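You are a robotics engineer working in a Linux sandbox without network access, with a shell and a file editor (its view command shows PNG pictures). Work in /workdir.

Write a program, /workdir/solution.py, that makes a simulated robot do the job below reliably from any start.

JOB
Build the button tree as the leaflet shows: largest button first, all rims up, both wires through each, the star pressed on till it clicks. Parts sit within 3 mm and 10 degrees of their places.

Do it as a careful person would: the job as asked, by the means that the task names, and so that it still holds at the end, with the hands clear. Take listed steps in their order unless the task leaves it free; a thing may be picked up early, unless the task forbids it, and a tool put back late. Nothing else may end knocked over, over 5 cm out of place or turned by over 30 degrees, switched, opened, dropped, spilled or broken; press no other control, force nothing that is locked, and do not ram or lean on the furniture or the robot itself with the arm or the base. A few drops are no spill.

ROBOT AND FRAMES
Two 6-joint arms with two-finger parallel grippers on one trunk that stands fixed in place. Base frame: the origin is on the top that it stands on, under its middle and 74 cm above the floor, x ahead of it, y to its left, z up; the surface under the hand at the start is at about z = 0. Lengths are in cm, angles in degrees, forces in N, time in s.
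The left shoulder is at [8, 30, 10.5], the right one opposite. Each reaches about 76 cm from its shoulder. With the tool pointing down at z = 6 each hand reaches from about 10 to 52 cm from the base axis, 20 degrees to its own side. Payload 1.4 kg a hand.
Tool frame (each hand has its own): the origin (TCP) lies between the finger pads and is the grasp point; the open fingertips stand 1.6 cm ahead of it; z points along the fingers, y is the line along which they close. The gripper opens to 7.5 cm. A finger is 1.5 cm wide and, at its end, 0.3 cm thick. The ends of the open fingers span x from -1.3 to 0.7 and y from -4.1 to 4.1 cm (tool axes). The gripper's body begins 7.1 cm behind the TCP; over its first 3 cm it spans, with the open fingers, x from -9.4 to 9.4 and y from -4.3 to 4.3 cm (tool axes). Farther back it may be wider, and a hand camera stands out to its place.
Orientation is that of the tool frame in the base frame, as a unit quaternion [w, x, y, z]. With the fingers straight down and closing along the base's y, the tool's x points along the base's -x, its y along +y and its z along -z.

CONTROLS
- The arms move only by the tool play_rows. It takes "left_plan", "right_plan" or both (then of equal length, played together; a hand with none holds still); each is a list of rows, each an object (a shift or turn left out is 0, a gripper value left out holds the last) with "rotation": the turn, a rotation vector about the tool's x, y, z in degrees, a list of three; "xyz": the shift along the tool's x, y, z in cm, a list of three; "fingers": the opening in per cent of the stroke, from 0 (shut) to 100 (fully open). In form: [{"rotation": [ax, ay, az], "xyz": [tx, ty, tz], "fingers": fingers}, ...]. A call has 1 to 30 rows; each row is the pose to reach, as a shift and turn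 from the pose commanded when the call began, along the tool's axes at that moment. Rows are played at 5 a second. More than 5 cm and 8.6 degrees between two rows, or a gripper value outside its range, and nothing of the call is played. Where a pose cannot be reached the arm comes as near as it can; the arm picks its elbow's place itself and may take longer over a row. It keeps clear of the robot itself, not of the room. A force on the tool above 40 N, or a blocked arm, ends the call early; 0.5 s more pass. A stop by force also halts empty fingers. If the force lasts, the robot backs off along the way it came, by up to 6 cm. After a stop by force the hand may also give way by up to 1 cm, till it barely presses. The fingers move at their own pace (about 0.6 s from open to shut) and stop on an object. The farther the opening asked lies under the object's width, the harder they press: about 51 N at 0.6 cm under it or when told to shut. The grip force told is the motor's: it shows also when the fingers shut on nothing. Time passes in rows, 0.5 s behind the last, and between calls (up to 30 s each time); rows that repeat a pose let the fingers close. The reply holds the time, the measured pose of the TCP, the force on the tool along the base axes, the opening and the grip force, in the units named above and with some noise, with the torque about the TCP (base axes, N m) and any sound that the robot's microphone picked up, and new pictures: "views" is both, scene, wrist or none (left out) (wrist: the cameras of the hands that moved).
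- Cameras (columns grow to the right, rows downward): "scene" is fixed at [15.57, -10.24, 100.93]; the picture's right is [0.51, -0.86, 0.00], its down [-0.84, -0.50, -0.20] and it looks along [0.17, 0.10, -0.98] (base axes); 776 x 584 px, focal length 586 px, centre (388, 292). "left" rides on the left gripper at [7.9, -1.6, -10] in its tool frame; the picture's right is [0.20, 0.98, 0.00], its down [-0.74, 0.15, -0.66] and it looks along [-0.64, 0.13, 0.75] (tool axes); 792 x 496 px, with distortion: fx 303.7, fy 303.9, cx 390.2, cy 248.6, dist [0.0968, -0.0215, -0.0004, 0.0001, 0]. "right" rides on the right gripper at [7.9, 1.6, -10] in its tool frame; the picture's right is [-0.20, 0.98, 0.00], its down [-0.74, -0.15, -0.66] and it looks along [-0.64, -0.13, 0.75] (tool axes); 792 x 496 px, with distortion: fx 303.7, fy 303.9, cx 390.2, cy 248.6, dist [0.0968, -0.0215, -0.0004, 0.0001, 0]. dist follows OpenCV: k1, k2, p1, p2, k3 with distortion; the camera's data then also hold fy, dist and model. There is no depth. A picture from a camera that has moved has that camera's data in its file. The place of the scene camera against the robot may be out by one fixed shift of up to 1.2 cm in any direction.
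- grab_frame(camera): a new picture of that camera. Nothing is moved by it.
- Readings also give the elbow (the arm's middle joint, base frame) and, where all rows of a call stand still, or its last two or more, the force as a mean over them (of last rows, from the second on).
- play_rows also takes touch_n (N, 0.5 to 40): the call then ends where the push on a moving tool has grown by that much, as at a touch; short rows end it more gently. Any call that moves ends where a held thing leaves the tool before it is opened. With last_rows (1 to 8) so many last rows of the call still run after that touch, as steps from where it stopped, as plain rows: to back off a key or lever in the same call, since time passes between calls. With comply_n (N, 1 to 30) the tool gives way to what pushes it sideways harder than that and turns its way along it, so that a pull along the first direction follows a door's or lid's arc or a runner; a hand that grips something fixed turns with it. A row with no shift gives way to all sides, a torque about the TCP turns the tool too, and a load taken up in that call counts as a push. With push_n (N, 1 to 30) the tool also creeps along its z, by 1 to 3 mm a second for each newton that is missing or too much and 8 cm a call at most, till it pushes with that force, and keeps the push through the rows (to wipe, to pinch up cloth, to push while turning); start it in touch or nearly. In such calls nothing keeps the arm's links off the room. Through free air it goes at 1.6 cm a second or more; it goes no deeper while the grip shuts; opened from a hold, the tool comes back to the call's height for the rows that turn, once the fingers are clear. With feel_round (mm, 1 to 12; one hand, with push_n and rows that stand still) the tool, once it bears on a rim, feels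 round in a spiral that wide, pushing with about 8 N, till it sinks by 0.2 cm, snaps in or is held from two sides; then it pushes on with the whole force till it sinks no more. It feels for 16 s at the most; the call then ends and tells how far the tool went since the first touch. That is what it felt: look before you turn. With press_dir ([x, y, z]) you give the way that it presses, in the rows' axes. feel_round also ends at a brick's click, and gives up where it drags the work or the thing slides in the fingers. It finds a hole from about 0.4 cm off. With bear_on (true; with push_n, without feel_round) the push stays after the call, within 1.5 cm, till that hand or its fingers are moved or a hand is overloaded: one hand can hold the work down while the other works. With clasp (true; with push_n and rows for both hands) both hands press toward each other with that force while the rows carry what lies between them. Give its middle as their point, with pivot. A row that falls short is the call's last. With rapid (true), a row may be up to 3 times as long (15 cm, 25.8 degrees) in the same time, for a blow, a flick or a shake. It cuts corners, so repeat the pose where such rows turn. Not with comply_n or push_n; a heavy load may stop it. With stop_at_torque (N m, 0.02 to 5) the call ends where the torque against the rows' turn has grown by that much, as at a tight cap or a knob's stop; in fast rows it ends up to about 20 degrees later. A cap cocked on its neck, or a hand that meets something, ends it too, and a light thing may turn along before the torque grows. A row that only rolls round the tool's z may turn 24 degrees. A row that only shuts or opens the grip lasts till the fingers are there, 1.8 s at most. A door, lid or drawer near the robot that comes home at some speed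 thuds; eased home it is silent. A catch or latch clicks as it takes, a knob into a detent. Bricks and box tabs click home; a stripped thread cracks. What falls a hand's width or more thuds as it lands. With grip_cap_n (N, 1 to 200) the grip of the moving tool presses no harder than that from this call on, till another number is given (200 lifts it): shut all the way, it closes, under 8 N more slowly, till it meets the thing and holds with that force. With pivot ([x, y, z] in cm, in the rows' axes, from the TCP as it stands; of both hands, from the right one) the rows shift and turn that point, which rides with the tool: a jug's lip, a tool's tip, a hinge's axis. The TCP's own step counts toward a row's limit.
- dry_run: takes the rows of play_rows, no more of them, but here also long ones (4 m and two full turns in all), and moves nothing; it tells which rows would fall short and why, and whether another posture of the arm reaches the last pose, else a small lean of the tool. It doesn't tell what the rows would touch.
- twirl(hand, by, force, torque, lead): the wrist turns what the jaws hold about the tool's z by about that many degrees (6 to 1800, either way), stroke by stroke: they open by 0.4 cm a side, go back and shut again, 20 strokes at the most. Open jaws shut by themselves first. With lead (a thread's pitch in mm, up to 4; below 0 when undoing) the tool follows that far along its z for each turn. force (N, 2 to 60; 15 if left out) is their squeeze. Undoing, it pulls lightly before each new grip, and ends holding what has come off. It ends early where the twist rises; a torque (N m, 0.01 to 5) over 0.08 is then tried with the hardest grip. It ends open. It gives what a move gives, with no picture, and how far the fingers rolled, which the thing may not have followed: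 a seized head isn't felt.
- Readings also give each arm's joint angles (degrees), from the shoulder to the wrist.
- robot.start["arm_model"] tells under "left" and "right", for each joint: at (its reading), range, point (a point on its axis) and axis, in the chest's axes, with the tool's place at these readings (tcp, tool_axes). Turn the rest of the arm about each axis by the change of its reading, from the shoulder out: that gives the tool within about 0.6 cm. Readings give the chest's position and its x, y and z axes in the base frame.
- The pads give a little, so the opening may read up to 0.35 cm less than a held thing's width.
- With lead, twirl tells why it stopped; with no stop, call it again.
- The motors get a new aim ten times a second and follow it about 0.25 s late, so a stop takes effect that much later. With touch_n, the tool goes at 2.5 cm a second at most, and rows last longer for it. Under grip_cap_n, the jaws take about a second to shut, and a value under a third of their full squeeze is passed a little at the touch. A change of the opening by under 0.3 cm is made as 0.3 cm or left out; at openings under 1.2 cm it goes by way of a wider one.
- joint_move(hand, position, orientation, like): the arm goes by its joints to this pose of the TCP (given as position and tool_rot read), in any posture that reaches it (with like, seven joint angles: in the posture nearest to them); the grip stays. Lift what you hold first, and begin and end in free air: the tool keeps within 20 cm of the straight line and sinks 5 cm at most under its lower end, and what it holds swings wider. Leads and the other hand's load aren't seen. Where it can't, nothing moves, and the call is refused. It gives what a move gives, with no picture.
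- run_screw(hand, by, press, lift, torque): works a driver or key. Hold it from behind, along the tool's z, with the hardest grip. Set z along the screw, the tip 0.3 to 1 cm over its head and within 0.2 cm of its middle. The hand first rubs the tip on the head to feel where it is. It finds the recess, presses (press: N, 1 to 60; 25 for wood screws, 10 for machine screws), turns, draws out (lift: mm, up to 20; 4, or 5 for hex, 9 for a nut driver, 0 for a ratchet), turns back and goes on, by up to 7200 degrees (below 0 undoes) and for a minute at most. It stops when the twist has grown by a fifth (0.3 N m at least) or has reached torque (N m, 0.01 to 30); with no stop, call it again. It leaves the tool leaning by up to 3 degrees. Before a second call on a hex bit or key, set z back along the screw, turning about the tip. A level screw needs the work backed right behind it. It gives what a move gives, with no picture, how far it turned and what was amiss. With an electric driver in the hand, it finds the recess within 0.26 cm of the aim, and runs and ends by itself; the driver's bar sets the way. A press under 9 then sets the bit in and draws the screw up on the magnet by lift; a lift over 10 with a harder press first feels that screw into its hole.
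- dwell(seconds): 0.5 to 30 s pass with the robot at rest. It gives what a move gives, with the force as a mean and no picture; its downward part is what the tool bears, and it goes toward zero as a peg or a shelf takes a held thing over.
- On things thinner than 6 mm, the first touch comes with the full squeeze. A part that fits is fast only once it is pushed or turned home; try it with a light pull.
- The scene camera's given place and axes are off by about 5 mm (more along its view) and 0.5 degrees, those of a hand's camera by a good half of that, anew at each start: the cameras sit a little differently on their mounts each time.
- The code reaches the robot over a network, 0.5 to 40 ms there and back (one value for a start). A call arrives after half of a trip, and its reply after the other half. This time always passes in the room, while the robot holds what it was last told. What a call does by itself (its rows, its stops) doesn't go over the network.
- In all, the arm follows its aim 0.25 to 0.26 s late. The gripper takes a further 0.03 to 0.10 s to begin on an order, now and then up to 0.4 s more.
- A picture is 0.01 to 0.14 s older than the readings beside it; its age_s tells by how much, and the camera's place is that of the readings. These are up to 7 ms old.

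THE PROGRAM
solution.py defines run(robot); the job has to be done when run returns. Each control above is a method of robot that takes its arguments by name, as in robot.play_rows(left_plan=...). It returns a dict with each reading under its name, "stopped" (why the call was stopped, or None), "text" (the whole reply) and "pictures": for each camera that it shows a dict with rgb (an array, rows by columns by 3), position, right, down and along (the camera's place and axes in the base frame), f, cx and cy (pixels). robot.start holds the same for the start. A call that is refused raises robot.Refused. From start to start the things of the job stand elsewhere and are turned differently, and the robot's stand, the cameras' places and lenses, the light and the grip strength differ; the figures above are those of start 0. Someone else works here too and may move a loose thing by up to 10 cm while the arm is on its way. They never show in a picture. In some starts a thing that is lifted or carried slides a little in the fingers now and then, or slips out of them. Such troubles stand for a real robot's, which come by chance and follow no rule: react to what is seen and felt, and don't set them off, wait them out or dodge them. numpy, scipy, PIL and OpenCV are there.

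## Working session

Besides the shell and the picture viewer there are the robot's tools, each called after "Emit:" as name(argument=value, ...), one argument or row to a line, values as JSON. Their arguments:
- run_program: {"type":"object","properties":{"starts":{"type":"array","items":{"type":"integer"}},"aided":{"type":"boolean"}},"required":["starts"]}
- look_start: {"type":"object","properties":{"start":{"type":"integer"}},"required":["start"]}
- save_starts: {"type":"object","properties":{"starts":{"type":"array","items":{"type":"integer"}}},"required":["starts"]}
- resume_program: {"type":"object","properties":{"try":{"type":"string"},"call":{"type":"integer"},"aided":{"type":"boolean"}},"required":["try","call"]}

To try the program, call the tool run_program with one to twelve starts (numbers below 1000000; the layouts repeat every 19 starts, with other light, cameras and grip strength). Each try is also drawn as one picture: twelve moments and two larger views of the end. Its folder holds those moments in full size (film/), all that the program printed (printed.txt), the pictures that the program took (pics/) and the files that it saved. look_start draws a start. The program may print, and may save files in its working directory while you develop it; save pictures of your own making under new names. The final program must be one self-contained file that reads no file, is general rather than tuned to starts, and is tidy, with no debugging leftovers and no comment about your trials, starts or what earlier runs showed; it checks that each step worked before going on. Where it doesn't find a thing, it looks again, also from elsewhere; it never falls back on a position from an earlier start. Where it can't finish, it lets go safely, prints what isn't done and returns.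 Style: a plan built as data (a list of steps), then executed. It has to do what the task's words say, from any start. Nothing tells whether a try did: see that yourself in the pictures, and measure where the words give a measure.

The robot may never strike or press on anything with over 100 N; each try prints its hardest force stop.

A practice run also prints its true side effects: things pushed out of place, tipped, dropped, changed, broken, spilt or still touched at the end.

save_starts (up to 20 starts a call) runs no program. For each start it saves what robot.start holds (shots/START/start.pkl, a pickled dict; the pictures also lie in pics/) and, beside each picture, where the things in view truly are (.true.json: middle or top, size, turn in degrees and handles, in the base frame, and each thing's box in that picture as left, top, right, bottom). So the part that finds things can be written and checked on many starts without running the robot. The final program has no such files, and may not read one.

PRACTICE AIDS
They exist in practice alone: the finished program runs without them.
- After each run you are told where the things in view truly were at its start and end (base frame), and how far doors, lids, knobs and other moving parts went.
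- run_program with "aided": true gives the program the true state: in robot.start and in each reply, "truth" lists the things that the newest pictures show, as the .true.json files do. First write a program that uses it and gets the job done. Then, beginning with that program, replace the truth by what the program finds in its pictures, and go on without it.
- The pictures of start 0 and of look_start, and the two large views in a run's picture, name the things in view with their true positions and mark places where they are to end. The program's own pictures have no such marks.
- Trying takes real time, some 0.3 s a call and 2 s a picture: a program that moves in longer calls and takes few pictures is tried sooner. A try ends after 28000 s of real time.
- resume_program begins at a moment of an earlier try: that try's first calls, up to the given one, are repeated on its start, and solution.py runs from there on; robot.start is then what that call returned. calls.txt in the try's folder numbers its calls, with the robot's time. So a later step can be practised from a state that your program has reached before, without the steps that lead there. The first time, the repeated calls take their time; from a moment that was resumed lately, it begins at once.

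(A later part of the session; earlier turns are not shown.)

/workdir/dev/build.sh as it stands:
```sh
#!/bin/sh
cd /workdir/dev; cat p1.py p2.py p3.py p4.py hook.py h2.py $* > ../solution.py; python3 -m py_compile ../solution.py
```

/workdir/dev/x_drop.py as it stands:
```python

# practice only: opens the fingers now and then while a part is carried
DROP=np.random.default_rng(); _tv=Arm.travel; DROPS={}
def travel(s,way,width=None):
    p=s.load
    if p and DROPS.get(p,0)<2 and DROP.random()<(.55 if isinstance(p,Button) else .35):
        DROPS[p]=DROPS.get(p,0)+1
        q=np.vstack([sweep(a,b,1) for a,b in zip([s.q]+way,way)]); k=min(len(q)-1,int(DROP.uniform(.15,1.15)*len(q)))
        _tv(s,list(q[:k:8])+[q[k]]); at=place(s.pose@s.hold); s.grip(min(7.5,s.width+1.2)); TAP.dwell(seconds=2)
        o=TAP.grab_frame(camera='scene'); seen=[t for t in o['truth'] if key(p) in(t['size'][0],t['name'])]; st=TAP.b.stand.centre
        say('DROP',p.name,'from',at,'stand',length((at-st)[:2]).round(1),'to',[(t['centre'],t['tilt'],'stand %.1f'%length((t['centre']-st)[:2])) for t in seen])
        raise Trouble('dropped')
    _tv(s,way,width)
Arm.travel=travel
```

```bash
cd /workdir/dev; cat p1.py p3.py
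```

```text
"""Builds the button tree: seven buttons, largest first, then the star.

Each arm first learns its joint offsets by looking at the stand.  A part is
then found in the hand's camera, taken from the table and steered onto the
wires while both hands' cameras watch it from two sides.
Lengths are in cm, angles in degrees, poses are 4 x 4 matrices.
"""
import copy
from collections import namedtuple
from contextlib import suppress
from itertools import product

import cv2
import numpy as np
from scipy.ndimage import gaussian_filter1d, map_coordinates
from scipy.spatial import ConvexHull
from scipy.spatial.transform import Rotation

# ---------------------------------------------------------------- geometry

X, Y, Z = np.eye(3)
RNG = np.random.default_rng(0)
inv = np.linalg.inv


def length(v):
    return np.linalg.norm(v, axis=-1)


def unit(v):
    return v / np.maximum(length(v), 1e-9)[..., None]


def wrap(angle, period=360):
    return (angle + period / 2) % period - period / 2


def bearing(v):
    return np.degrees(np.arctan2(v[..., 1], v[..., 0]))


def shift(v):
    """The pose(s) that shift by the vector(s) v."""
    v = np.asarray(v, float)
    pose = np.tile(np.eye(4), v.shape[:-1] + (1, 1))
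    pose[..., :3, 3] = v
    return pose


def turn(axis, angle=1.0):
    """The pose(s) that turn by the rotation vector(s) axis * angle."""
    v = np.radians(np.asarray(angle, float)[..., None] * axis)
    pose = shift(np.zeros(v.shape))
    pose[..., :3, :3] = Rotation.from_rotvec(v.reshape(-1, 3)).as_matrix().reshape(v.shape + (3,))
    return pose


def rotvec(pose):
    flat = Rotation.from_matrix(pose[..., :3, :3].reshape(-1, 3, 3)).as_rotvec(degrees=True)
    return flat.reshape(pose.shape[:-2] + (3,))


def angle_between(a, b):
    return length(rotvec(a @ inv(b)))


def place(pose):
    return pose[..., :3, 3]


def apply(pose, points):
    return points @ np.swapaxes(pose[..., :3, :3], -1, -2) + place(pose)[..., None, :]


def nudge(pose, step, spin=np.zeros(3)):
    """The pose shifted and turned about its own origin, both along the base axes."""
    return shift(place(pose) + step) @ turn(spin) @ shift(-place(pose)) @ pose


def hand(yaw, tilt):
    """Tool orientation with the fingers leaning by tilt from straight down toward yaw."""
    return turn(Z, yaw) @ turn(Y, 180 - np.asarray(tilt, float))


# -------------------------------------------------------------- kinematics

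BASES = {"left": np.array([6.0, 30, 0]), "right": np.array([6.0, -30, 0])}
AXES = np.array([Z, Y, Y, Y, Z, X])
LINKS = np.array([[2, 0, 10.5], [0, 0, 26.4], [24.5, 0, 6], [7.4, 0, 0], [0, 0, 0], [16.63, 0, -4.4]])
LOW = np.array([-140, -88, -66, -88, -84, -118])
HIGH = np.array([140, 118, 85, 88, 84, 118])
STROKE = 7.5


def frames(base, q):
    """The frames of the six joints and of the tool, for joint angles q."""
    pose, chain = shift(base), []
    for k in range(6):
        pose = pose @ turn(AXES[k], q[..., k])
        chain.append(pose)
        pose = pose @ shift(LINKS[k])
    return np.stack(chain + [pose @ turn(Y, 90)], -3)


def forward(base, q):
    return frames(base, q)[..., 6, :, :]


def inverse(base, pose):
    """Joint angles for the tool pose(s); out of reach, the elbow is beyond its limit."""
    wrist = shift(-base) @ pose @ turn(Y, -90) @ shift(-LINKS[5])
    swing = bearing(place(wrist))
    m = turn(Z, -swing) @ wrist
    pitch = np.arctan2(-m[..., 2, 0], m[..., 0, 0])
    side_bend = np.arcsin(np.clip(m[..., 1, 0], -1, 1))
    roll = np.arctan2(-m[..., 1, 2], m[..., 1, 1])
    r = m[..., 0, 3] - LINKS[0, 0] - LINKS[3, 0] * np.cos(pitch)
    z = m[..., 2, 3] - LINKS[0, 2] + LINKS[3, 0] * np.sin(pitch)
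    upper, fore = length(LINKS[1:3])
    bend = np.arccos(np.clip((r * r + z * z - upper ** 2 - fore ** 2) / (2 * upper * fore), -1, 1))
    shoulder = np.arctan2(r, z) - np.arctan2(fore * np.sin(bend), upper + fore * np.cos(bend))
    elbow = bend - np.arctan2(LINKS[2, 0], LINKS[2, 2])
    rest = np.degrees([shoulder, elbow, pitch - shoulder - elbow, side_bend, roll])
    return np.stack([swing, *rest], -1)


def twists(base, q, point):
    """How a point on the hand shifts (cm) and turns (radians) per radian of each joint: 6 x 6."""
    chain = frames(base, q)[:6]
    axes = np.einsum("kij,kj->ki", chain[:, :3, :3], AXES)
    return np.c_[np.cross(axes, point - place(chain)), axes].T


# ------------------------------------------------------------------ motion

# Balls that cover an arm, as (frame, x, y, z, radius); frame 6 is the tool.
ARM_BALLS = np.array(
    [(1, 0, y, 0, 4.3) for y in (-2.2, 2.2)] + [(1, 0, 0, z, 4.2) for z in (5, 10, 15, 20)] + [(2, 0, 0, 0, 5.5)]
    + [(2, x, 0, 6, 4.3) for x in (6, 12, 18, 24.5)] + [(3, 7.4, 0, z, 3.8) for z in (0, 4.5)]
    + [(6, -4.4, 0, -12.5, 3.5)] + [(6, x, y, -8.2, 2.2) for x in (-7.4, -4.2, -0.8) for y in (-2.4, 2.4)])
FINGER_BALLS = np.array(
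    [(0.35, 0.15, 1.4, 0.22), (-0.45, 0.15, 1.4, 0.22), (0.35, 0.25, 0, 0.3), (-1.5, 0.25, 0, 0.3), (0.4, 0.5, -2, 0.5),
     (-3.1, 0.5, -2, 0.5), (0.4, 0.8, -4, 0.8), (-5, 0.8, -4, 0.8), (-2.3, 0.8, -4, 0.8)]
    + [(x, 1.1, -6.2, 1.1) for x in (0.4, -2.3, -5, -8)] + [(x, 2.6, -6.8, 1.2) for x in (0.2, -3.5, -7.5)])
# Upright cylinders, as (x, y, radius, top), round the trunk, which leans back.
TRUNK = [(0, 0, 5.3, 8), (-2, 0, 4.5, 100), (-9, 0, 5, 100), (-20, 0, 10, 100)]
FOOT_BOX = np.array([4, 11, 6])  # half sizes of the box round an arm's foot and its plate
# Kinds of ways to try; each corner is given by how far along it lies and how widely it is scattered.
DETOURS = [[], [(0.5, 12)], [(0.5, 25)], [(0.3, 20), (0.7, 20)], [(0.05, 10), (0.5, 20), (0.95, 10)], [(0.3, 35), (0.7, 35)]]
JOINT_STIFFNESS = np.array([8000, 8000, 8000, 1050, 1050, 1050])  # N cm per radian


def gap(a, b):
    """The least distance between two sets of balls."""
    squares = (a[0] ** 2).sum(-1)[..., None] + (b[0] ** 2).sum(-1)[..., None, :] - 2 * a[0] @ np.swapaxes(b[0], -1, -2)
    return (np.sqrt(np.abs(squares)) - a[1][:, None] - b[1]).min((-1, -2))


def beyond(excess):
    """The distance from a shape, given how far a point lies outside it along each of its axes."""
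    return length(np.maximum(excess, 0)) + np.minimum(excess.max(-1), 0)


def off_posts(points, posts):
    return [beyond(np.stack([length(points[..., :2] - [x, y]) - radius, points[..., 2] - top], -1)) for x, y, radius, top in posts]


def off_body(points, margin=0.0):
    """Distances from the trunk, and from the feet grown by margin."""
    return off_posts(points, TRUNK) + [beyond(np.abs(points - base) - FOOT_BOX) - margin for base in BASES.values()]


def folded_gap(middles, radii, link):
    """The least distance between an arm's hand and its own upper links."""
    return gap(*((middles[..., group, :], radii[group]) for group in (link == 6, link <= 2)))


def read_pose(reply, side):
    pose = shift(reply[side + "_position"])
    pose[:3, :3] = Rotation.from_quat(np.roll(reply[side + "_tool_rot"], -1)).as_matrix()
    return pose


def sweep(a, b, step=3.0):
    """Joint angles along the straight way from a to b."""
    return np.linspace(a, b, int(np.abs(b - a).max() / step) + 2)


class Arm:
    """One arm.  Its true joint angles are the angles read plus offsets that have to be learnt."""

    def __init__(self, robot, side):
        self.robot, self.side, self.reply = robot, side, robot.start
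        self.told_base = BASES[side]
        self.aim = self.first = self.read
        self.set_errors(np.zeros(9))
        self.lens = Lens(robot.start["pictures"][side])
        self.told_mount = inv(read_pose(self.reply, side)) @ camera_pose(robot.start["pictures"][side])
        self.mount = self.told_mount
        self.load = self.hold = self.found = None  # the part in the fingers, its hold, and the pose it was taken from
        self.uses = 0  # how often the present hold has been tried
        self.way_out = None  # where the tool has to go first when it is close to things
        self.heard = []
        outward = np.sign(BASES[side][1]) * 15
        self.rest = inverse(np.zeros(3), turn(Z, outward) @ shift([22, 0, 21]) @ hand(0, 28))

    def set_errors(self, errors):
        """Takes six joint offsets and a shift; the offsets leave the tool's place at the start as it was read."""
        self.errors, self.offsets = errors, errors[:6]
        told, true = place(forward(self.told_base, np.array([self.first, self.first + self.offsets])))
        self.base = self.told_base + told - true + errors[6:]
        self.base_shifts = np.c_[-np.radians(twists(self.told_base, self.first + self.offsets, true)[:3]), np.eye(3)]

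    @property
    def read(self):
        return inverse(self.told_base, read_pose(self.reply, self.side))

    @property
    def q(self):
        return self.read + self.offsets

    @property
    def pose(self):
        return forward(self.base, self.q)

    @property
    def width(self):
        return self.reply[self.side + "_width"]

    @property
    def force(self):
        return np.array(self.reply[self.side + "_wrist_force"])

    def slack(self, q):
        """Degrees left to the nearest joint limit."""
        return np.minimum(q - self.offsets - LOW, HIGH - q + self.offsets).min(-1)

    def balls(self, q, width=None, daring=0.0, as_read=False):
        """Middles, radii and frames of balls that cover arm and load; with daring, thinner fingers and no load."""
        side, half = self.told_mount[1, 3], np.asarray(self.width if width is None else width) / 2
        extra = [(6, 8.5, side, -10.8, 1.9), (6, 5.2, side, -11.2, 1.3), (6, 2, side / 2, -11.8, 1.3)]
        if self.load and not daring:
            extra.append((6, *self.load.at(self.hold).centre, self.load.radius))
        fingers = [(6, x, sign * y, z, r - daring) for x, y, z, r in FINGER_BALLS for sign in (-1, 1)]
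        table = np.vstack([fingers, ARM_BALLS, extra])
        link, sides = table[:, 0].astype(int), np.sign(table[:, 2]) * (np.arange(len(table)) < len(fingers))
        angles = q - self.offsets if as_read else inverse(self.told_base, forward(self.base, q))
        chain = frames(self.told_base, angles)[..., link, :, :]
        local = table[:, 1:4] + half[..., None, None] * np.outer(sides, Y)
        return np.einsum("...ij,...j->...i", chain[..., :3, :3], local) + place(chain), table[:, 4], link

    def guard_room(self, q, width):
        """How far the arm is from the robot's body as the robot itself reckons it: by the angles read."""
        middles, radii, link = self.balls(q, width, 0.01, as_read=True)
        room = np.min(off_body(middles[..., link > 1, :]), 0) - radii[link > 1]
        return np.minimum(room.min(-1), folded_gap(middles, radii, link) - 0.3)

    def play(self, aims, width=None):
        """Commands a series of joint angles (as read), one a row."""
        for first in range(0, len(aims), 22):  # so that no call turns the tool by half a turn
            batch = aims[first:first + 22]
            steps = inv(forward(self.base, self.aim)) @ forward(self.base, np.array(batch))
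            rows = [{"xyz": place(s).tolist(), "rotation": rotvec(s).tolist()} for s in steps]
            if width is not None:
                rows[0]["fingers"] = float(np.clip(100 * width / STROKE, 0, 100))
            self.reply = self.robot.play_rows(**{self.side + "_plan": rows})
            self.heard.append(str(self.reply.get("heard", "")))
            if self.reply["stopped"] or "out of reach" in self.reply["text"]:
                self.aim = self.read
                raise Trouble(f"the {self.side} arm was stopped: {self.reply['stopped'] or 'out of reach'}")
            self.aim = batch[-1]

    def travel(self, way, width=None):
        """Runs through a list of true joint angles, gently at both ends."""
        corners = [self.aim] + [q - self.offsets for q in way]
        dense = np.vstack([sweep(a, b, 0.5) for a, b in zip(corners, corners[1:])])
        poses = forward(self.base, dense)
        steps = inv(poses[:-1]) @ poses[1:]
        effort = np.max([length(place(steps)) / 4, length(rotvec(steps)) / 7.5,
                         np.abs(np.diff(dense, axis=0)).max(1) / 9], 0)
        effort = np.r_[0, np.cumsum(effort + 1e-9)]
        pace = np.minimum(np.arange(1, effort[-1] + 5) / 3, 1)
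        marks = np.cumsum(np.minimum(pace, pace[::-1]))
        marks *= effort[-1] / marks[-1]
        self.play(np.array([np.interp(marks, effort, joint) for joint in dense.T]).T, width)

    def move(self, step, spin=np.zeros(3), about=None, speed=4.0, trim=(1, 1, 1), within=0.04):
        """Shifts the tool on a straight line and turns it about a point, from where it truly is."""
        start, q = self.pose, self.q
        about = place(start) if about is None else about
        count = int(max(length(step) * 5 / speed, length(spin) / 3)) + 1
        shares = np.arange(1, count + 1) / count
        way = inverse(self.base, shift(about + np.outer(shares, step)) @ turn(spin, shares) @ shift(-about) @ start)
        if self.slack(way).min() < min(0, self.slack(q)):
            raise Trouble(f"the {self.side} arm is at the end of its reach")
        self.play(self.aim + way - q)
        self.settle(inv(start) @ shift(about), about + step, trim, within)

    def settle(self, point, goal, trim, within):
        """Brings a point of the hand to its goal; the wrist, which sticks most, helps only in a cramped posture."""
        for _ in range(4):
            at = place(self.pose @ point)
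            miss = (goal - at) * trim
            if length(miss) < within:
                break
            levers = twists(self.base, self.q, at)[:3]
            levers[:, 3:] *= np.linalg.svd(levers[:, :3])[1].min() < 8
            change = levers.T @ np.linalg.solve(levers @ levers.T + 2 * np.eye(3), np.clip(miss, -0.6, 0.6))
            self.play([self.aim + np.degrees(change)])

    def move_to(self, goal, **how):
        self.move(place(goal) - place(self.pose), rotvec(goal @ inv(self.pose)), **how)

    def push(self, force, point):
        """Adds to the force with which a point of the hand presses, by aiming each joint past its place."""
        bend = np.degrees(force @ twists(self.base, self.q, point)[:3] / JOINT_STIFFNESS)
        self.play(sweep(self.aim, self.aim + bend, 1.0)[1:])

    def grip(self, width):
        self.play([self.aim], width)

    def ease_up(self):
        """Lifts the fingertips till they no longer press on the table."""
        for _ in range(6):
            if self.force[2] > 6:
                self.move(0.07 * Z, within=1)

    def leave(self):
        """Backs straight out of a tight place."""
        if self.way_out is not None:
            step, self.way_out = self.way_out - place(self.pose), None
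            self.move(step, within=1)

    def holds(self):
        return self.load is not None and self.load.fills(self.hold, self.width)

    def look(self):
        return View(self.robot.grab_frame(camera=self.side)["pictures"][self.side], self)

    def things(self):
        return hand_things(self.pose, self.width)


class Bench:
    """The robot, what is known of the things on the table, and moves that keep clear of them."""

    def __init__(self, robot):
        self.robot = robot
        self.arms = [Arm(robot, side) for side in BASES]
        self.backdrop = Backdrop(shift(41 * X), 41)  # taken to be near, till it has been seen
        self.stand = Stand()
        self.loose = [Button(*kind) for kind in BUTTONS.items()] + [Star()]

    def other(self, arm):
        return self.arms[arm is self.arms[0]]

    def lying(self):
        """The parts that are neither on the tree nor in a hand."""
        return [part for part in self.loose if all(arm.load is not part for arm in self.arms)]

    def posts(self, without=()):
        """Upright cylinders round the things on the table; till the stand is found, it may be anywhere."""
        if self.stand.pose is None:
            return [(0, 0, 200, self.stand.height)]
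        posts = [(*part.centre[:2], part.radius, part.centre[2] + min(part.centre[2], 2) + 0.4)
                 for part in self.lying() if part.pose is not None and part not in without] + [(*self.stand.centre[:2], 5, 0.8)]
        if self.stand not in without:
            posts += [(*self.stand.centre[:2], 2.9, self.stand.top), (*self.stand.centre[:2], 2, self.stand.height)]
        return posts

    def clearance(self, arm, q, width=None, others=None, without=(), daring=0.0):
        """How far the arm, at joint angles q, is from all that it must not touch; others are the other arm's balls."""
        middles, radii, link = arm.balls(q, width, daring)
        moving = middles[..., link > 1, :]
        x, y, z = np.moveaxis(moving, -1, 0)
        room = [z + 1, 58 - np.abs(y), 66 - x, self.backdrop.room(moving)]
        room += off_body(moving, 0.8) + off_posts(moving, self.posts(without))
        others = [self.other(arm).balls(self.other(arm).q)] if others is None else others
        return np.min([(np.min(room, 0) - radii[link > 1]).min(-1), 2 * folded_gap(middles, radii, link) + 0.5,
                       1.5 * arm.guard_room(q, width) + 0.5] + [gap((middles, radii), theirs) for theirs in others], 0)

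    def is_free(self, arm, corners, width, ends, wanted):
        """Whether a way keeps the wanted clearance, or as much of it as its two ends allow."""
        q = np.vstack([sweep(a, b) for a, b in zip(corners, corners[1:])])
        if arm.slack(q).min() < min(1.5, *arm.slack(q[[0, -1]])):
            return False
        needed = np.min([np.minimum(wanted, room - 0.3 + length(q - end) / 12) for end, room in ends], 0)
        return (self.clearance(arm, q, width) >= needed).all()

    def find_way(self, arm, goal, width=None):
        """Joint angles at the corners of a free way to the goal, or None."""
        start, other = arm.q, self.other(arm)
        if gap(arm.balls(goal, width), other.balls(other.q)) < 1:
            return None
        ends = [(q, self.clearance(arm, q, width)) for q in (start, goal)]
        for wanted in (3.0, 1.8):
            for corners in DETOURS:
                ways = np.array([[start, goal]])
                for along, spread in corners:
                    q = start + along * (goal - start) + spread * RNG.normal(size=(150, 6))
                    q = q[(arm.slack(q) > 2) & (self.clearance(arm, q, width) > wanted)]
                    ways = np.insert(np.resize(ways, (len(q), *ways.shape[1:])), -1, q, 1) if len(ways) else ways
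                highest = place(forward(arm.base, ways))[..., 2].max(1)
                for way in ways[np.argsort(length(np.diff(ways, axis=1)).sum(1) + 4 * highest)][:40]:
                    if self.is_free(arm, way, width, ends, wanted):
                        return list(way[1:])

    def go(self, arm, goal, width=None):
        """Moves an arm to true joint angles through free space; the other arm makes room if it has to."""
        arm.leave()
        if np.abs(arm.q - goal).max() < 2.5 and (width is None or abs(width - arm.width) < 0.3):
            return
        if width is not None and width > arm.width + 1.9:
            arm.grip(width)
        way = self.find_way(arm, goal, width)
        if way is None:
            other = self.other(arm)
            other.leave()
            other.travel(self.find_way(other, other.rest) or [other.q])
            way = self.find_way(arm, goal, width)
        if way is None:
            raise Trouble(f"there is no free way for the {arm.side} arm")
        arm.travel(way, width)

    def viewpoints(self, arm, points, distances, heights, room, count=12000, **around):
        """Joint angles from which the hand's camera sees all the points; heights are angles above level."""
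        middle = points.mean(0)
        toward = bearing(middle - arm.base) + RNG.uniform(-75, 75, count)
        height, distance = RNG.uniform(*heights, count), RNG.uniform(*distances, count)
        eye = place(shift(middle) @ turn(Z, toward) @ turn(Y, height) @ shift(-np.outer(distance, X)))
        tool = hand(toward + RNG.uniform(-35, 35, count), RNG.uniform(45, 85, count) - height)
        tool = tool @ turn(Z, RNG.uniform(-25, 25, count))
        tool = shift(eye - place(tool @ arm.mount)) @ tool
        q, local = inverse(arm.base, tool), apply(inv(tool), points)
        good = (arm.slack(q) > 6) & arm.lens.shows(arm.lens.pixels(apply(inv(arm.mount), local)), 30).all(1)
        q, local = q[good], local[good]
        q = q[in_sight(place(arm.mount), local, hand_things(np.eye(4), STROKE), 0.4).all(1)]
        return q[self.clearance(arm, q, STROKE, **around) > room]

    def park(self, arm):
        self.go(arm, arm.rest)
```

```bash
cd /workdir/dev; sed -n 1,400p p2.py
```

```text
# ------------------------------------------------------------------ shapes

# Colours are (hue, strength) in the plane of log colour ratios.
RED, WOOD, BRASS, GOLD, DARK = (27, 0.55), (62, 0.45), (77, 0.55), (78, 0.75), (0, 0)
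BUTTONS = {5.8: (154, 0.40), 5.3: (140, 0.45), 4.8: (197, 0.55), 4.3: (27, 0.80),
           3.8: (156, 0.47), 3.2: (75, 0.14), 2.6: (132, 0.43)}
HOLE_OFFSET, REEL_TOP, WIRE_TOP = 0.6, 6.2, 12.9
PATCH_HEIGHT = 0.7  # at which a patch of colour is taken to lie
TIP = 1.6  # from the grasp point to the fingertips


class Trouble(Exception):
    """A step did not work."""


class Solid:
    """A convex piece of a thing.  Its outline is looked for only if it has a colour; slop is its play."""

    def __init__(self, corners, colour=None, slop=0.0):
        self.corners, self.colour, self.slop = np.array(corners, float), colour, slop
        self.planes = np.unique(ConvexHull(self.corners).equations.round(5), axis=0)

    def hides(self, eye, points, margin):
        """Which of the points lie behind or inside the solid, grown by margin."""
        near = self.planes[:, :3] @ eye + self.planes[:, 3] - margin
        far = points @ self.planes[:, :3].T + self.planes[:, 3] - margin
        crossing = near / np.where(near == far, 1e-9, near - far)
        enter = np.where(near >= far, crossing, 0).max(-1, initial=0)
        return enter < np.where(near < far, crossing, 1).min(-1, initial=1)


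def ring(radius, height, x=0.0, count=40):
    angles = np.linspace(0, 2 * np.pi, count, endpoint=False)
    return np.c_[x + radius * np.cos(angles), radius * np.sin(angles), np.full(count, height)]


def lathed(profile, colour=None, x=0.0, sides=40):
    """A solid of revolution about an upright axis, from (radius, height) pairs."""
    return Solid(np.vstack([ring(r, z, x, sides) for r, z in profile]), colour)


def slab(*sections, colour=None):
    """A solid through rectangles, each given as (xs, ys, z)."""
    return Solid([(x, y, z) for xs, ys, z in sections for x in xs for y in ys], colour)


class Thing:
    """Solids that move together.  The origin is the middle of the underside; holes and wires lie along x."""

    middle, rest_doubt, on_edge = 0.0, np.zeros(6), False
    area_range = 0.5, 1.7  # how much of its area a patch of its colour may cover

    def __init__(self, name, solids, pose=None):
        self.name, self.solids, self.pose = name, solids, pose
        self.distance = np.inf  # from the camera that last placed it
        self.lift, self.level = 0.0, True  # how far over the table it was spotted, and whether it lies on it
        self.lost_at = None
        self.fallen = False  # whether it may lie any way up, and on other things
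        self.reliefs = [], []  # how much of a rim has shown on its upper and its lower face

    def lost(self, how="is not where it was"):
        """Forgets where the thing is, and returns the trouble that this may mean."""
        if self.pose is not None:
            self.lost_at, self.pose = self.centre, None
        return Trouble(f"the {self.name} {how}")

    def at(self, pose):
        twin = copy.copy(self)
        twin.pose = pose
        return twin

    def guesses(self, view, middles):
        """The poses in which it may lie on the table near these places."""
        return shift(middles)

    def shoved(self, shove):
        """About where a shove leaves it."""
        return shift(0.8 * shove) @ self.pose

    def fills(self, hold, width):
        """Whether fingers that are so far apart can be holding it in that way."""
        return abs(width + 0.17 - self.span(hold)) < 0.3

    def on_table(self):
        """Its pose as spotted, set down on the table."""
        return shift(-Z * self.lift) @ self.pose

    def looks_like(self, other):
        return abs(self.solids[0].colour[0] - other.solids[0].colour[0]) < 30

    @property
    def centre(self):
        return place(self.pose @ shift(Z * self.middle))

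    @property
    def upright(self):
        return self.pose[2, 2] > 0.7


def grid(*values):
    return (axis.ravel().astype(float) for axis in np.meshgrid(*values))


class Button(Thing):
    """A hold is a part's pose in the axes of the tool that holds it."""

    height, middle, floor = 0.8, 0.4, 0.64
    held_doubt = np.array([0.3, 0.3, 0.3, 5, 5, 0])
    over = shift(Z * height) @ turn(X, 180)

    def __init__(self, across, colour):
        r = across / 2
        super().__init__(f"{across} cm button", [lathed([(r - 0.04, 0), (r, 0.07), (r, 0.67), (r - 0.07, 0.78)], colour)])
        self.radius, self.area = r, np.pi * r * (r + 0.4)

    @property
    def on_edge(self):
        return abs(self.pose[2, 2]) < 0.6

    def guesses(self, view, middles):
        yield from shift(middles)
        for middle, yaw in product(middles[:4 * self.fallen], range(0, 180, 30)):
            seen, ray = middle + Z * PATCH_HEIGHT, place(view.pose) - middle
            centre = seen + ray * (self.radius - PATCH_HEIGHT) / ray[2]
            yield shift(centre) @ turn(Z, yaw) @ turn(X, 90) @ shift(-Z * self.middle)

    def on_table(self):
        return super().on_table() if self.on_edge else self.shoved(np.zeros(3))

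    def shoved(self, shove):
        return shift(self.centre * [1, 1, 0] + 0.8 * shove) @ turn(Z, bearing(self.pose[:3, 0]))

    def note_rim(self, view):
        """Notes how much of a rim shows on the face that a view sees."""
        below = int(self.pose[:3, 2] @ (place(view.pose) - self.centre) < 0)
        self.reliefs[below].append(rim_relief(view, self.pose @ self.over if below else self.pose, self.radius))

    def is_rim_down(self):
        """Whether its upper face shows less of a rim than the lower, or than a rim does at the least."""
        upper, lower = (np.median(reliefs or 0.018) for reliefs in self.reliefs)
        return upper < lower

    def span(self, hold):
        return np.full(hold.shape[:-2], 2 * self.radius)

    def passable(self, hold):
        """Whether the hold leaves the top free for the other hand."""
        return ~from_above(hold)

    def top_holds(self):
        """Holds by the rim with the fingertips just short of the underside, and their costs."""
        yaw, tilt = grid(range(0, 360, 10), [-30, -22, -10, 0, 10, 15, 20, 25, 30, 35])
        height = 0.08 + 0.45 * np.abs(np.sin(np.radians(tilt))) + 0.3 * np.cos(np.radians(tilt))
        return inv(shift(np.outer(height, Z)) @ hand(yaw, tilt) @ shift([-0.12, 0, 0.3 - TIP])), ((tilt - 22) / 20) ** 2

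    def grasps(self):
        """Tool poses that take it from where it lies, the holds that they give, and their costs."""
        holds, costs = self.top_holds()
        holds = holds if self.upright else holds @ self.over
        return self.pose @ inv(holds), holds, costs + (np.inf if self.on_edge else 0)


class Star(Thing):
    height, middle, radius, area, area_range = 4.4, 1.9, 2.5, 11.0, (0.3, 3)
    # It lies on its side or stands; after a fall it may also be on edge or on two points.
    rests = [shift([0, 1.7, 1.45]) @ turn(X, 103), np.eye(4),
             shift([-1.7, 0, 1.2]) @ turn(Y, 79), shift([-0.7, 0, 3.57]) @ turn(Y, 144)]
    rest_doubt = np.array([0, 0, 0.05, 8, 8, 15])
    held_doubt = np.array([0.3, 0.3, 0.3, 6, 6, 6])

    def __init__(self):
        point = np.array([(x, y, z) for x, z in [(0, 0), (0.54, 0.74), (0, 1.87), (-0.54, 0.74)] for y in (-0.35, 0.35)])
        points = [Solid(apply(shift(Z * 2.55) @ turn(Y, 72 * k), point), GOLD) for k in range(5)]
        super().__init__("star", [lathed([(1.2, 0), (1.2, 1.3)], GOLD)] + points)

    def guesses(self, view, middles):
        """For each way to lie, the turns with which most of it falls on its colour."""
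        foot, *points = (0.85 * solid.corners + 0.15 * solid.corners.mean(0) for solid in self.solids)
        yaws, (x, y) = np.arange(0, 360, 10), grid(*[np.arange(-1.5, 1.6, 0.375)] * 2)
        for rest, middle in product(self.rests if self.fallen else self.rests[:2], middles):
            poses = shift(middle + np.c_[x, y, 0 * x]) @ turn(Z, yaws)[:, None] @ rest
            pixels = view.pixels(apply(poses, np.vstack([foot[::5], *points])))
            cover = np.tanh(likeness(view.sample(pixels), GOLD) / 0.2).mean(-1)
            best = cover.max(1)
            peaks = (best >= np.roll(best, 1)) & (best > np.roll(best, -1)) & (best > 0.6)
            yield from (poses[k, cover[k].argmax()] for k in np.argsort(-best * peaks)[:3] if peaks[k])

    def span(self, hold):
        """The width between the fingers: across the points, the faces or the foot, or from end to end."""
        closing = np.abs(hold[..., 1, :3]).argmax(-1)
        return np.where(from_above(hold), np.choose(closing, [3.56, 0.7, 0]), np.where(closing == 2, self.height, 2.4))

    def passable(self, hold):
        return self.span(hold) == 2.4

    def fills(self, hold, width):
        return super().fills(hold, width) if from_above(hold) or self.passable(hold) else width > 1.5

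    def top_holds(self):
        """Holds by its two faces or, less firmly, by its side points, and their costs."""
        yaw, tilt = grid([0, 90, 180, 270], range(0, 46, 5))
        points = yaw % 180 > 0
        tools = shift(np.outer(np.where(points, 3.13, 1.95), Z)) @ hand(yaw, tilt) @ shift(np.outer(0.7 * points - TIP, Z))
        return inv(tools), ((tilt - 18) / 20) ** 2 + 6 * points

    def grasps(self):
        """On its side it is taken by the foot or, just to move it, from end to end."""
        if self.upright:
            holds, costs = self.top_holds()
            return self.pose @ inv(holds), holds, costs
        # Each way: the place along the star, the fingers' turn, how far they may be askew and line it up, a cost.
        ways = np.array([(0.7, 0, askew, (askew / 14) ** 2) for askew in (-24, -12, 0, 12, 24)] + [(2.2, 90, 0, 4)])
        way, side, tilt = grid(range(len(ways)), [0, 180], range(-32, 41, 6))
        along, yaw, askew, costs = ways[way.astype(int)].T
        middles = apply(self.pose, np.outer(along, Z)) - np.outer(0.1 * (along > 1), Z)
        tools, lined_up = (shift(middles) @ hand(bearing(self.pose[:3, 2]) + side + yaw + off, tilt)
                           @ shift([0.1, 0, 0.65 - TIP]) for off in (askew, 0))
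        awkward = (along < 1) & np.where(side, tilt > 15, tilt < 0)
        return tools, inv(lined_up) @ self.pose, np.where(awkward, np.inf, costs + ((tilt - 12) / 25) ** 2)


def from_above(hold):
    """Whether the hand comes from above when the part is upright."""
    return hold[..., 2, 2] < -0.6


class Stand(Thing):
    radius, area = 5.0, 85.0
    rest_doubt = np.array([0, 0, 0, 0, 0, 2])

    def __init__(self):
        wire = [(0.15, REEL_TOP), (0.15, WIRE_TOP - 0.25), (0.03, WIRE_TOP)]
        super().__init__("stand", [lathed([(5, 0), (5, 1.06), (4.92, 1.18), (2, 1.5)], RED),
                                   lathed([(2.1, REEL_TOP - 0.5), (2.1, REEL_TOP)], WOOD),
                                   lathed([(1.7, 1.5), (1.7, REEL_TOP - 0.5)], sides=16)]
                         + [lathed(wire, BRASS, x, 12) for x in (-HOLE_OFFSET, HOLE_OFFSET)])
        self.top, self.height = REEL_TOP, WIRE_TOP  # where the next part will sit, and the highest point

    def stack(self, part):
        self.solids = self.solids + [Solid(solid.corners + Z * self.top, solid.colour, 0.05) for solid in part.solids]
        self.top += part.height
        self.height = max(self.height, self.top)


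class Backdrop(namedtuple("Backdrop", "leaflet boxes")):
    """The leaflet, by the pose of its foot's middle, and the x at which the boxes beside it begin."""

    def room(self, points):
        x, y, z = np.moveaxis(apply(inv(self.leaflet), points), -1, 0)
        return np.minimum(np.maximum(0.9 * (z / 2 - x), np.abs(y) - 23),  # it leans back
                          np.max([self.boxes - points[..., 0], z - 8.3, 19 - np.abs(y)], 0))


def finger(sign, y=0.0):
    """A finger in the tool's axes, with its pad in the plane at y."""
    end = ((-0.58, 0.58), (y, y + 0.29 * sign), TIP)
    waist = ((-2.86, 0.73), (y, y + 0.7 * sign), -1.3)
    root = ((-8.2, 1.4), (y, y + 2.3 * sign), -6.2)
    return [slab(end, waist, colour=DARK), slab(waist, root)]


HOLE = lathed([(0.2, 0), (0.2, 0.1)], sides=8)
FINGERS = {sign: finger(sign) for sign in (-1, 1)}
PALM = [slab(((-9.4, 1.2), (-4.3, 4.3), -6.2), ((-9.4, 1.2), (-4.3, 4.3), -10)),
        lathed([(3.2, -10), (3.2, -19)], x=-4.4, sides=8)]


def hand_things(pose, width):
    """The palm and the two fingers of a hand."""
    fingers = [Thing("finger", FINGERS[sign], pose @ shift(Y * sign * width / 2)) for sign in (-1, 1)]
    return [Thing("palm", PALM, pose)] + fingers


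def in_sight(eye, points, things, margin=0.1, own=None):
    """Which of the points none of the things hides from the eye."""
    free = np.ones(points.shape[:-1], bool)
    for thing in things:
        back = inv(thing.pose)
        local_eye, local = apply(back, eye[None])[0], apply(back, points)
        for solid in thing.solids:
            if solid is not own:
                free &= ~solid.hides(local_eye, local, margin)
    return free


# ---------------------------------------------------------------- pictures

class Lens:
    def __init__(self, picture):
        self.focus = np.array([picture["f"], picture.get("fy", picture["f"])])
        self.centre = np.array([picture["cx"], picture["cy"]])
        self.warp = np.array(picture.get("dist", np.zeros(5)), float)
        self.size = np.array(picture["rgb"].shape[1::-1])

    def pixels(self, local):
        """Where points given in the camera's axes show in the picture."""
        flat = local[..., :2] / np.maximum(local[..., 2:], 1e-3)
        k1, k2, p1, p2, k3 = self.warp
        r = np.minimum((flat ** 2).sum(-1, keepdims=True), 3.5)
        skew = np.array([p2, p1])
        gain = 1 + r * (k1 + r * (k2 + r * k3)) + 2 * (flat @ skew)[..., None]
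        return (flat * gain + r * skew) * self.focus + self.centre

    def rays(self, pixels):
        flat = cv2.undistortPoints(((pixels - self.centre) / self.focus).reshape(-1, 1, 2), np.eye(3), self.warp)
        return np.c_[flat[:, 0], np.ones(len(flat))]

    def shows(self, pixels, border):
        return ((pixels > border) & (pixels < self.size - 1 - border)).all(-1)


def camera_pose(picture):
    pose = shift(picture["position"])
    pose[:3, :3] = Rotation.from_matrix(np.array([picture[k] for k in ("right", "down", "along")]).T).as_matrix()
    return pose


class View:
    """A hand camera's picture with its grey balanced.  Its pose follows the arm's offsets and its own play."""

    def __init__(self, picture, arm):
        rgb = picture["rgb"].astype(np.float32) + 1
        light = rgb.mean(2)
        bright = light >= np.median(light)
        self.image = rgb / np.median(rgb[bright] / light[bright, None], 0)
        self.arm, self.lens, self.width = arm, arm.lens, arm.width
        self.read = inverse(arm.told_base, camera_pose(picture) @ inv(arm.told_mount))
        self.play = np.zeros(6)
        self.matches, self.holes = {}, {}
        self.lenience = 0.2  # what an edge counts where the thing's colour does not show at it

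    @property
    def q(self):
        return self.read + self.arm.offsets + self.play

    @property
    def tool(self):
        return forward(self.arm.base, self.q)

    @property
    def pose(self):
        return self.tool @ self.arm.mount

    def own_hand(self):
        return [] if self.width is None else hand_things(self.tool, self.width)

    def pixels(self, points):
        return self.lens.pixels(apply(inv(self.pose), points))

    def sample(self, pixels):
        flat = pixels.reshape(len(pixels), -1, 2).astype(np.float32)
        colours = cv2.remap(self.image, flat, None, cv2.INTER_LINEAR, borderMode=cv2.BORDER_REPLICATE)
        return colours.reshape(pixels.shape[:-1] + (3,))

    def patches(self, colour):
        """The outlines of the patches of a colour, as they lie over the table."""
        mask = likeness(cv2.GaussianBlur(self.image, (0, 0), 1), colour) > min(0.6, 0.3 + 0.04 / colour[1])
        mask = cv2.morphologyEx(mask.astype(np.uint8), cv2.MORPH_OPEN, np.ones((3, 3)))
        pose, found = self.pose, []
        for contour in cv2.findContours(mask, cv2.RETR_EXTERNAL, cv2.CHAIN_APPROX_SIMPLE)[0]:
            rays = self.lens.rays(cv2.convexHull(contour)[:, 0]) @ pose[:3, :3].T
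            if cv2.contourArea(contour) > 60 and unit(rays)[:, 2].max() < -0.25:
                found.append(np.float32(pose[:2, 3] + rays[:, :2] * (PATCH_HEIGHT - pose[2, 3]) / rays[:, 2:]))
        return found


def likeness(rgb, colour):
    """About 1 where a pixel has the colour and 0 where it is grey or of another hue."""
    if colour is DARK:
        return -np.log(rgb.mean(-1) + 10)
    red, green, blue = np.moveaxis(np.log(rgb + 10), -1, 0)
    a, b = (red - green) / 2 ** 0.5, (red + green - 2 * blue) / 6 ** 0.5
    cos, sin = np.cos(np.radians(colour[0])), np.sin(np.radians(colour[0]))
    along, aside = a * cos + b * sin, b * cos - a * sin
    return np.clip(along / colour[1], 0, 1) * np.exp(-(aside / (0.05 + 0.3 * np.abs(along))) ** 2)


# ------------------------------------------------- fitting shapes to pictures

GAMMA = 2.2  # a lens blurs in linear light, so edges are located there
ARM_DOUBT = np.array([0.8, 0.6, 1.2, 3, 2, 2, 0.25, 0.25, 0.3])  # joint offsets, then a shift of the base


def outline(lens, eye, thing, solid, around):
    """Visible points of a solid's outline (in the thing's axes), their pixels and outward normals."""
    to_camera = inv(eye) @ thing.pose
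    local = apply(to_camera, solid.corners)
    flat = local[:, :2] / np.maximum(local[:, 2:], 1)
    order = cv2.convexHull(flat.astype(np.float32), returnPoints=False)[:, 0]
    order = np.r_[order, order[0]]
    arc = np.r_[0, np.cumsum(length(np.diff(flat[order], axis=0)))] * lens.focus[0]
    marks = np.linspace(1, arc[-1] - 1, min(int(arc[-1] / 2.5) + 3, 160)) + np.array([[0], [-0.5], [0.5]])
    points = np.stack([np.interp(marks, arc, c) for c in solid.corners[order].T], -1)
    pixels, before, after = lens.pixels(apply(to_camera, points))
    normals = unit(after - before)[:, ::-1] * [1, -1]
    good = lens.shows(pixels, 5)
    world, eye = apply(thing.pose, points[0, good]), place(eye)
    alike = Thing("backdrop", [other for other in thing.solids if other.colour == solid.colour], thing.pose)
```

```bash
cd /workdir/dev; sed -n 400,640p p2.py; ./build.sh x_drop.py
```

```text
    alike = Thing("backdrop", [other for other in thing.solids if other.colour == solid.colour], thing.pose)
    good[good] = (in_sight(eye, world, [other for other in around if other is not thing])
                  & in_sight(eye, world, [thing], -0.01, solid) & in_sight(eye, 2 * world - eye, [alike], -0.01, solid))
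    return points[0, good], pixels[good], normals[good]


def edges(view, thing, around, reach):
    """For each solid in sight: outline points, where their edges show within reach pixels, normals, clearness."""
    eye, steps, profiles = view.pose, np.arange(-reach - 3, reach + 3.1, 0.5), {}
    shifts = np.stack(np.meshgrid(*[np.arange(-reach, reach + 0.1, max(0.5, reach / 12))] * 2), -1).reshape(-1, 2)
    shifts = shifts[length(shifts) <= reach]
    votes = np.zeros(len(shifts))
    for solid in thing.solids:
        points, pixels, normals = outline(view.lens, eye, thing, solid, around) if solid.colour else ([],) * 3
        if not len(points):
            continue
        lines = pixels[:, None] + steps[:, None] * normals[:, None]
        along = normals[:, None, ::-1] * [1, -1]
        colours = np.mean([view.sample(lines + k * along) for k in (-1, 0, 1)], 0)
        slope = length(gaussian_filter1d(colours ** GAMMA, 1.2, 1, order=1))
        slope /= GAMMA * (colours.mean((1, 2))[:, None] + 20) ** (GAMMA - 0.5)
        like = likeness(colours, solid.colour)
        fade = 4 * np.clip(np.roll(like, 3, 1) - np.roll(like, -4, 1), 0, 0.5) + view.lenience
        peak = (slope >= np.roll(slope, 1, 1)) & (slope > np.roll(slope, -1, 1)) & (np.abs(steps) <= reach)
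        clear = peak * np.minimum(fade, 1) * np.minimum(slope / 0.25, 1)
        at_shifts = np.rint(2 * (normals @ shifts.T - steps[0])).astype(int)
        votes += np.take_along_axis(gaussian_filter1d(clear, 1 + reach / 5, 1), at_shifts, 1).sum(0)
        profiles[solid] = points, pixels, normals, slope, peak * slope ** 0.5 * fade, clear
    agreed, found = shifts[(votes * (1 - 0.2 * (length(shifts) / reach) ** 2)).argmax()], {}
    for solid, (points, pixels, normals, slope, merit, clear) in profiles.items():
        near = np.exp(-((steps - (normals @ agreed)[:, None]) / (0.7 * reach)) ** 2)
        rows, best = np.arange(len(points)), (merit * near).argmax(1).clip(1, len(steps) - 2)
        a, b, c = (slope[rows, best + k] for k in (-1, 0, 1))
        miss = steps[best] + 0.25 * np.clip((a - c) / np.minimum(a - 2 * b + c, -1e-9), -1, 1)
        found[solid] = points, pixels + miss[:, None] * normals, normals, clear[rows, best]
    return found


def evidence(lens, eye, thing, matches, scale):
    """Normal equations (6 x 7) for a thing's shift and turn in one view, and how many of its points agree."""
    equations, count, agree = np.zeros((7, 7)), 0, 0
    for solid, (points, pixels, normals, clear) in matches.items():
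        world = apply(thing.pose, points)
        probes = lens.pixels(apply(inv(eye), world + 0.01 * np.eye(4, 3, -1)[:, None]))
        miss, *beside = ((probes - pixels) * normals).sum(-1)
        push = (np.array(beside) - miss).T / 0.01
        rows = np.c_[push, np.cross(world - place(thing.pose), push), miss, normals, np.ones(len(miss))]
        full = rows.T @ (rows * (clear / (scale ** 2 + miss ** 2))[:, None])
        # The whole outline may be shifted and grown a little without telling anything about the pose.
        slop = 0.15 + solid.slop * length(push).mean()
        shared = full[7:, 7:] + np.diag(1 / np.array([slop, slop, 0.3]) ** 2)
        equations += full[:7, :7] - full[:7, 7:] @ np.linalg.solve(shared, full[7:, :7])
        count, agree = count + len(miss), agree + (clear * (np.abs(miss) < 0.5 + 0.03 * length(push))).sum()
    return equations[:6], count, agree


def fit(views, doubts, around=(), reaches=(6, 4, 3, 2), play=0.0, learn=False, afresh=True):
    """Moves things till their outlines lie on the edges in the views (those found earlier, unless afresh).

    doubts maps each thing to how far it may be off: x, y, z and the turns about them.  play is the
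    degrees by which the joints may be off in one view; with learn, the arms' own errors are fitted too.
    Returns, for each view and thing, how many outline points are in sight and how many of them agree.
    """
    arms = list({view.arm: 0 for view in views})
    spreads = {**doubts, **{view: [play] * 6 for view in views}, **{arm: learn * ARM_DOUBT for arm in arms}}
    ends = np.cumsum([len(spread) for spread in spreads.values()])
    slot = {key: np.arange(end - len(spreads[key]), end) for key, end in zip(spreads, ends)}
    stiffness = 1 / np.maximum(np.concatenate(list(spreads.values())), 1e-5) ** 2
    moved = np.zeros(len(stiffness))
    per_degree = np.diag(np.r_[1, 1, 1, np.radians([1, 1, 1])])
    tally = np.zeros((len(views), len(doubts), 2))
    for reach in reaches:
        for view in views if afresh else ():
            hiding = [*doubts, *around, *view.own_hand()]
            view.matches.update({thing: edges(view, thing, hiding, reach) | view.holes.get(thing, {}) for thing in doubts})
        for scale in (reach / 2, reach / 3.5):
            normal, pull = np.diag(stiffness), stiffness * moved
            for i, view in enumerate(views):
                eye = view.pose
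                for j, thing in enumerate(doubts):
                    if view.matches.get(thing):
                        equations, *tally[i, j] = evidence(view.lens, eye, thing, view.matches[thing], scale)
                        joints = np.radians(twists(view.arm.base, view.q, place(thing.pose)))
                        lever = np.c_[per_degree, -joints, -joints @ np.eye(6, 9) - np.eye(6, 3) @ view.arm.base_shifts]
                        columns = np.r_[slot[thing], slot[view], slot[view.arm]]
                        normal[np.ix_(columns, columns)] += lever.T @ equations[:, :6] @ lever
                        pull[columns] += lever.T @ equations[:, 6]
            step = -np.linalg.solve(normal, pull)
            moved += step
            for thing in doubts:
                thing.pose = nudge(thing.pose, *step[slot[thing]].reshape(2, 3))
            for view in views:
                view.play = view.play + step[slot[view]]
            for arm in arms:
                arm.set_errors(arm.errors + step[slot[arm]])
    return tally


def share(tally):
    """The share of the outline points that agree; too few points count against it."""
    return tally[..., 1] / (tally[..., 0] + 8)


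def face_wires(views, stand):
    """Turns the stand till its wires lie where they show."""
    angles = np.arange(-90, 90, 1.0)
    wires = [(x, 0, z) for x in (-HOLE_OFFSET, HOLE_OFFSET) for z in np.linspace(stand.top + 0.5, WIRE_TOP - 0.3, 12)]
    world = apply(stand.pose @ turn(Z, angles), np.array(wires))
    total = np.zeros(len(angles))
    for view in views:
        pixels = view.pixels(world)
        usable = view.lens.shows(pixels, 2) & in_sight(place(view.pose), world, view.own_hand())
        total += (likeness(view.sample(pixels), BRASS) * usable.all(0)).mean(1)
    stand.pose = stand.pose @ turn(Z, angles[gaussian_filter1d(total, 2, mode="wrap").argmax()])


def face_holes(view, part, within=90):
    """Turns a button till its holes lie on two dark spots, and notes in the view where these show."""
    cell, floor = 0.02, part.floor if part.pose[:3, 2] @ (place(view.pose) - part.centre) > 0 else 0
    ticks = np.arange(-60, 61) * cell
    face = np.stack(np.meshgrid(ticks, ticks, [floor]), -1)[:, :, 0]
    dark = likeness(view.sample(view.pixels(apply(part.pose, face))), DARK).astype(np.float32)
    spots = np.maximum(cv2.GaussianBlur(dark, (0, 0), 0.1 / cell) - cv2.GaussianBlur(dark, (0, 0), 0.22 / cell), 0)
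    spins = turn(Z, np.arange(-within, within, 0.5))
    pairs = np.array([cv2.getRectSubPix(spots, (35, 35), 60 + hole) * cv2.getRectSubPix(spots, (35, 35), 60 - hole)
                      for hole in spins[:, :2, 0] * HOLE_OFFSET / cell])
    best, row, column = np.unravel_index(pairs.argmax(), pairs.shape)
    part.dbg = np.array([column - 17, row - 17]) * cell, rotvec(spins[best])[2], pairs.max() ** 0.5
    if pairs.max() > 0.1 ** 2:
        holes = np.repeat([[-HOLE_OFFSET, 0, floor], [HOLE_OFFSET, 0, floor]], 8, 0)
        pixels = view.pixels(apply(part.pose @ shift([(column - 17) * cell, (row - 17) * cell, 0]) @ spins[best], holes))
        view.holes[part] = {HOLE: (holes, pixels, np.tile(ring(1, 0, count=8)[:, :2], (2, 1)), np.ones(16))}
        part.pose = part.pose @ spins[best]


def rim_relief(view, pose, radius):
    """How far the inner wall of a rim stands out from the floor and the rim's top, on the far side of a button's face."""
    eye, wall = place(view.pose), max(0.78 * radius, 1.07)
    section = np.array([[wall - 0.12, 0, Button.floor], [wall, 0, 0.72], [wall + 0.09, 0, Button.height]])
    spins = turn(Z, bearing(-apply(inv(pose), eye[None])[0]) + np.linspace(-75, 75, 60))
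    local = apply(spins[:, None], section + np.outer([-0.05, 0, 0.05], X)[:, None])
    off_holes = length(np.abs(local[:, 1, 0, :2]) - [HOLE_OFFSET, 0]) > 0.36
    usable = (off_holes & in_sight(eye, apply(pose, local), view.own_hand(), 0.12).all((1, 2)))[:, None, None]
    shade = likeness(view.sample(view.pixels(apply(pose, local))), DARK) * usable
    floor, middle, top = (shade.reshape(10, -1, 3, 3).sum(1) / (usable.reshape(10, -1, 1, 1).sum(1) + 1)).T
    return np.abs(middle - np.median([floor, middle, top], 0)).mean(1).max()


def candidates(view, thing):
    """Where the thing was last, and where the colours tell that it may lie; a fallen one may touch one of its colour."""
    last = thing.lost_at if thing.pose is None else thing.centre
    if last is not None and view.lens.shows(view.pixels(last[None]), 0).all():
        yield last[:2]
    patches = [(outer, cv2.moments(outer)) for outer in view.patches(thing.solids[0].colour)]
    least, most = np.multiply(thing.area_range, thing.area) * (np.array([0.6, 1.6]) if thing.fallen else 1)
    yield from ((m["m10"] / m["m00"], m["m01"] / m["m00"]) for outer, m in patches if least < m["m00"] < most)
    for outer, m in patches:
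        if thing.fallen and isinstance(thing, Button) and 1.2 * thing.area < m["m00"] < 200:
            ticks = (np.arange(low, high, 0.7 * thing.radius) for low, high in zip(outer.min(0), outer.max(0)))
            yield from (xy for xy in zip(*grid(*ticks)) if cv2.pointPolygonTest(outer, xy, True) > thing.radius / 2)


def spot(view, thing, doubt=0.3, backdrop=Backdrop(shift(58 * X), 58)):
    """The thing where it lies on the table in a view, or None; doubt is how far off the table may be (cm)."""
    best, found = 0.6, None
    doubts = thing.rest_doubt + [3, 3, doubt, 2 * doubt, 2 * doubt, 0] + thing.fallen * np.array([0, 0, 0.4, 10, 10, 15])
    middles = np.array([(x, y, 0) for x, y in candidates(view, thing) if x > -8 and abs(y) < 56]).reshape(-1, 3)
    for rest in thing.guesses(view, middles[backdrop.room(middles) > -1.5]):
        twin = thing.at(rest)
        twin.solids = [solid for solid in thing.solids if solid.colour != BRASS]  # the wires may be turned any way
        twin.distance = length(place(view.pose) - twin.centre)
        reach = 4 + 80 * thing.radius / twin.distance
        if share(fit([view], {twin: doubts}, (), [reach] * (1 + (doubt > 1)) + [6, 3])) < 0.25:
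            continue
        score = share(fit([view], {twin: doubts / 2}, (), (3, 2)))[0, 0]
        lean, twin.lift = length(twin.pose[2, :3] - rest[2, :3]), (twin.centre - thing.at(rest).centre)[2]
        twin.level = abs(twin.pose[2, 2] - rest[2, 2]) < 0.1 and lean < 0.07 + doubt / 10 + 0.3 * isinstance(thing, Star)
        twin.level &= abs(twin.lift) < 2.5 * doubt
        if score > best and (twin.level or thing.fallen and -0.4 < twin.lift < 2):
            best, found = score, twin
        if best > 0.85:
            break
    return found


def find_backdrop(views):
    """The feet of the leaflet and of the boxes: the long straight edges on the table that the views agree on."""
    xs, ys = np.arange(30, 75, 0.25), np.arange(-55, 55, 0.25)
    table = np.stack(np.meshgrid(xs, ys, [0]), -1)[:, :, 0]
    total, count = 0, 1
    for view in views:
        pixels = view.pixels(table)
        shown = view.lens.shows(pixels, 2) & in_sight(place(view.pose), table, view.own_hand(), 0.5)
        step = np.abs(gaussian_filter1d(likeness(view.sample(pixels), DARK), 1, order=1))
        total, count = total + shown * np.minimum(gaussian_filter1d(step, 2), 0.04), count + shown
    x, y, yaw = grid(xs[:-40], range(-20, 21, 2), range(-15, 16))
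    feet = shift(np.c_[x, y, 0 * x]) @ turn(Z, yaw)
    cells = 4 * (apply(feet, np.outer(range(-20, 21), Y)) - table[0, 0])
    best = map_coordinates(total / count, [cells[..., 1], cells[..., 0]], order=1).mean(1).argmax()
    beside = (total / count)[np.abs(np.abs(ys - y[best]) - 34) < 10].mean(0)
    return Backdrop(shift(-X) @ feet[best], xs[beside.argmax()] - 1)


def learn_mount(arm, views):
    """Shifts the camera on its mount till the open fingers show where they are."""
    blend = copy.copy(views[0])
    blend.image = np.percentile([view.image for view in views], 80, 0).astype(np.float32)
    blend.width, blend.matches = None, {}
    fingers = Thing("fingers", finger(-1, -STROKE / 2) + finger(1, STROKE / 2), blend.tool)
    if share(fit([blend], {fingers: [0.4] * 3 + [0] * 3}, reaches=(16, 12, 8, 5, 3, 2))) > 0.6:
        arm.mount = inv(fingers.pose) @ blend.pose


def learn_offsets(views, stand, buttons):
    """Finds the joint offsets with which all views agree on where the stand and the buttons are."""
    def adjust(things):
        for view in views:
            view.play = np.zeros(6)
            view.arm.set_errors(np.zeros(9))
        doubts = {thing: [5, 5, 0, 0, 0, 0] for thing in things}
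        return fit(views, doubts, reaches=(60, 30, 15, 8, 4, 2, 2), play=0.15, learn=True, afresh=False)

    # First by the height and tilt at which unmistakable things seem to lie, then by their places in all views.
    plain = [stand] + [one for one in buttons if sum(one.looks_like(other) for other in buttons) == 1]
    alone = [twin for view in views for thing in plain if (twin := spot(view, thing, 2.0))]
    for twin in alone:
        twin.pose = shift(place(twin.pose) * [1, 1, 0]) @ turn(Z, bearing(twin.pose[:3, 0]))
    adjust(alone)
    shared = []
    for thing in [stand, *buttons]:
        seen = {view: twin for view in views if (twin := spot(view, thing, 0.4))}
        if len(seen) > 1:
            places = np.array([place(twin.pose) * [1, 1, 0] for twin in seen.values()])
            shared.append(thing.at(shift(places[(length(places[:, None] - places) < 3).sum(1).argmax()])))
            for view, twin in seen.items():
                spin = turn(Z, bearing(twin.pose[:3, 0]))
                view.matches[shared[-1]] = {solid: (apply(spin, points), *rest)
                                            for solid, (points, *rest) in view.matches[twin].items()}
    return adjust(shared)
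```

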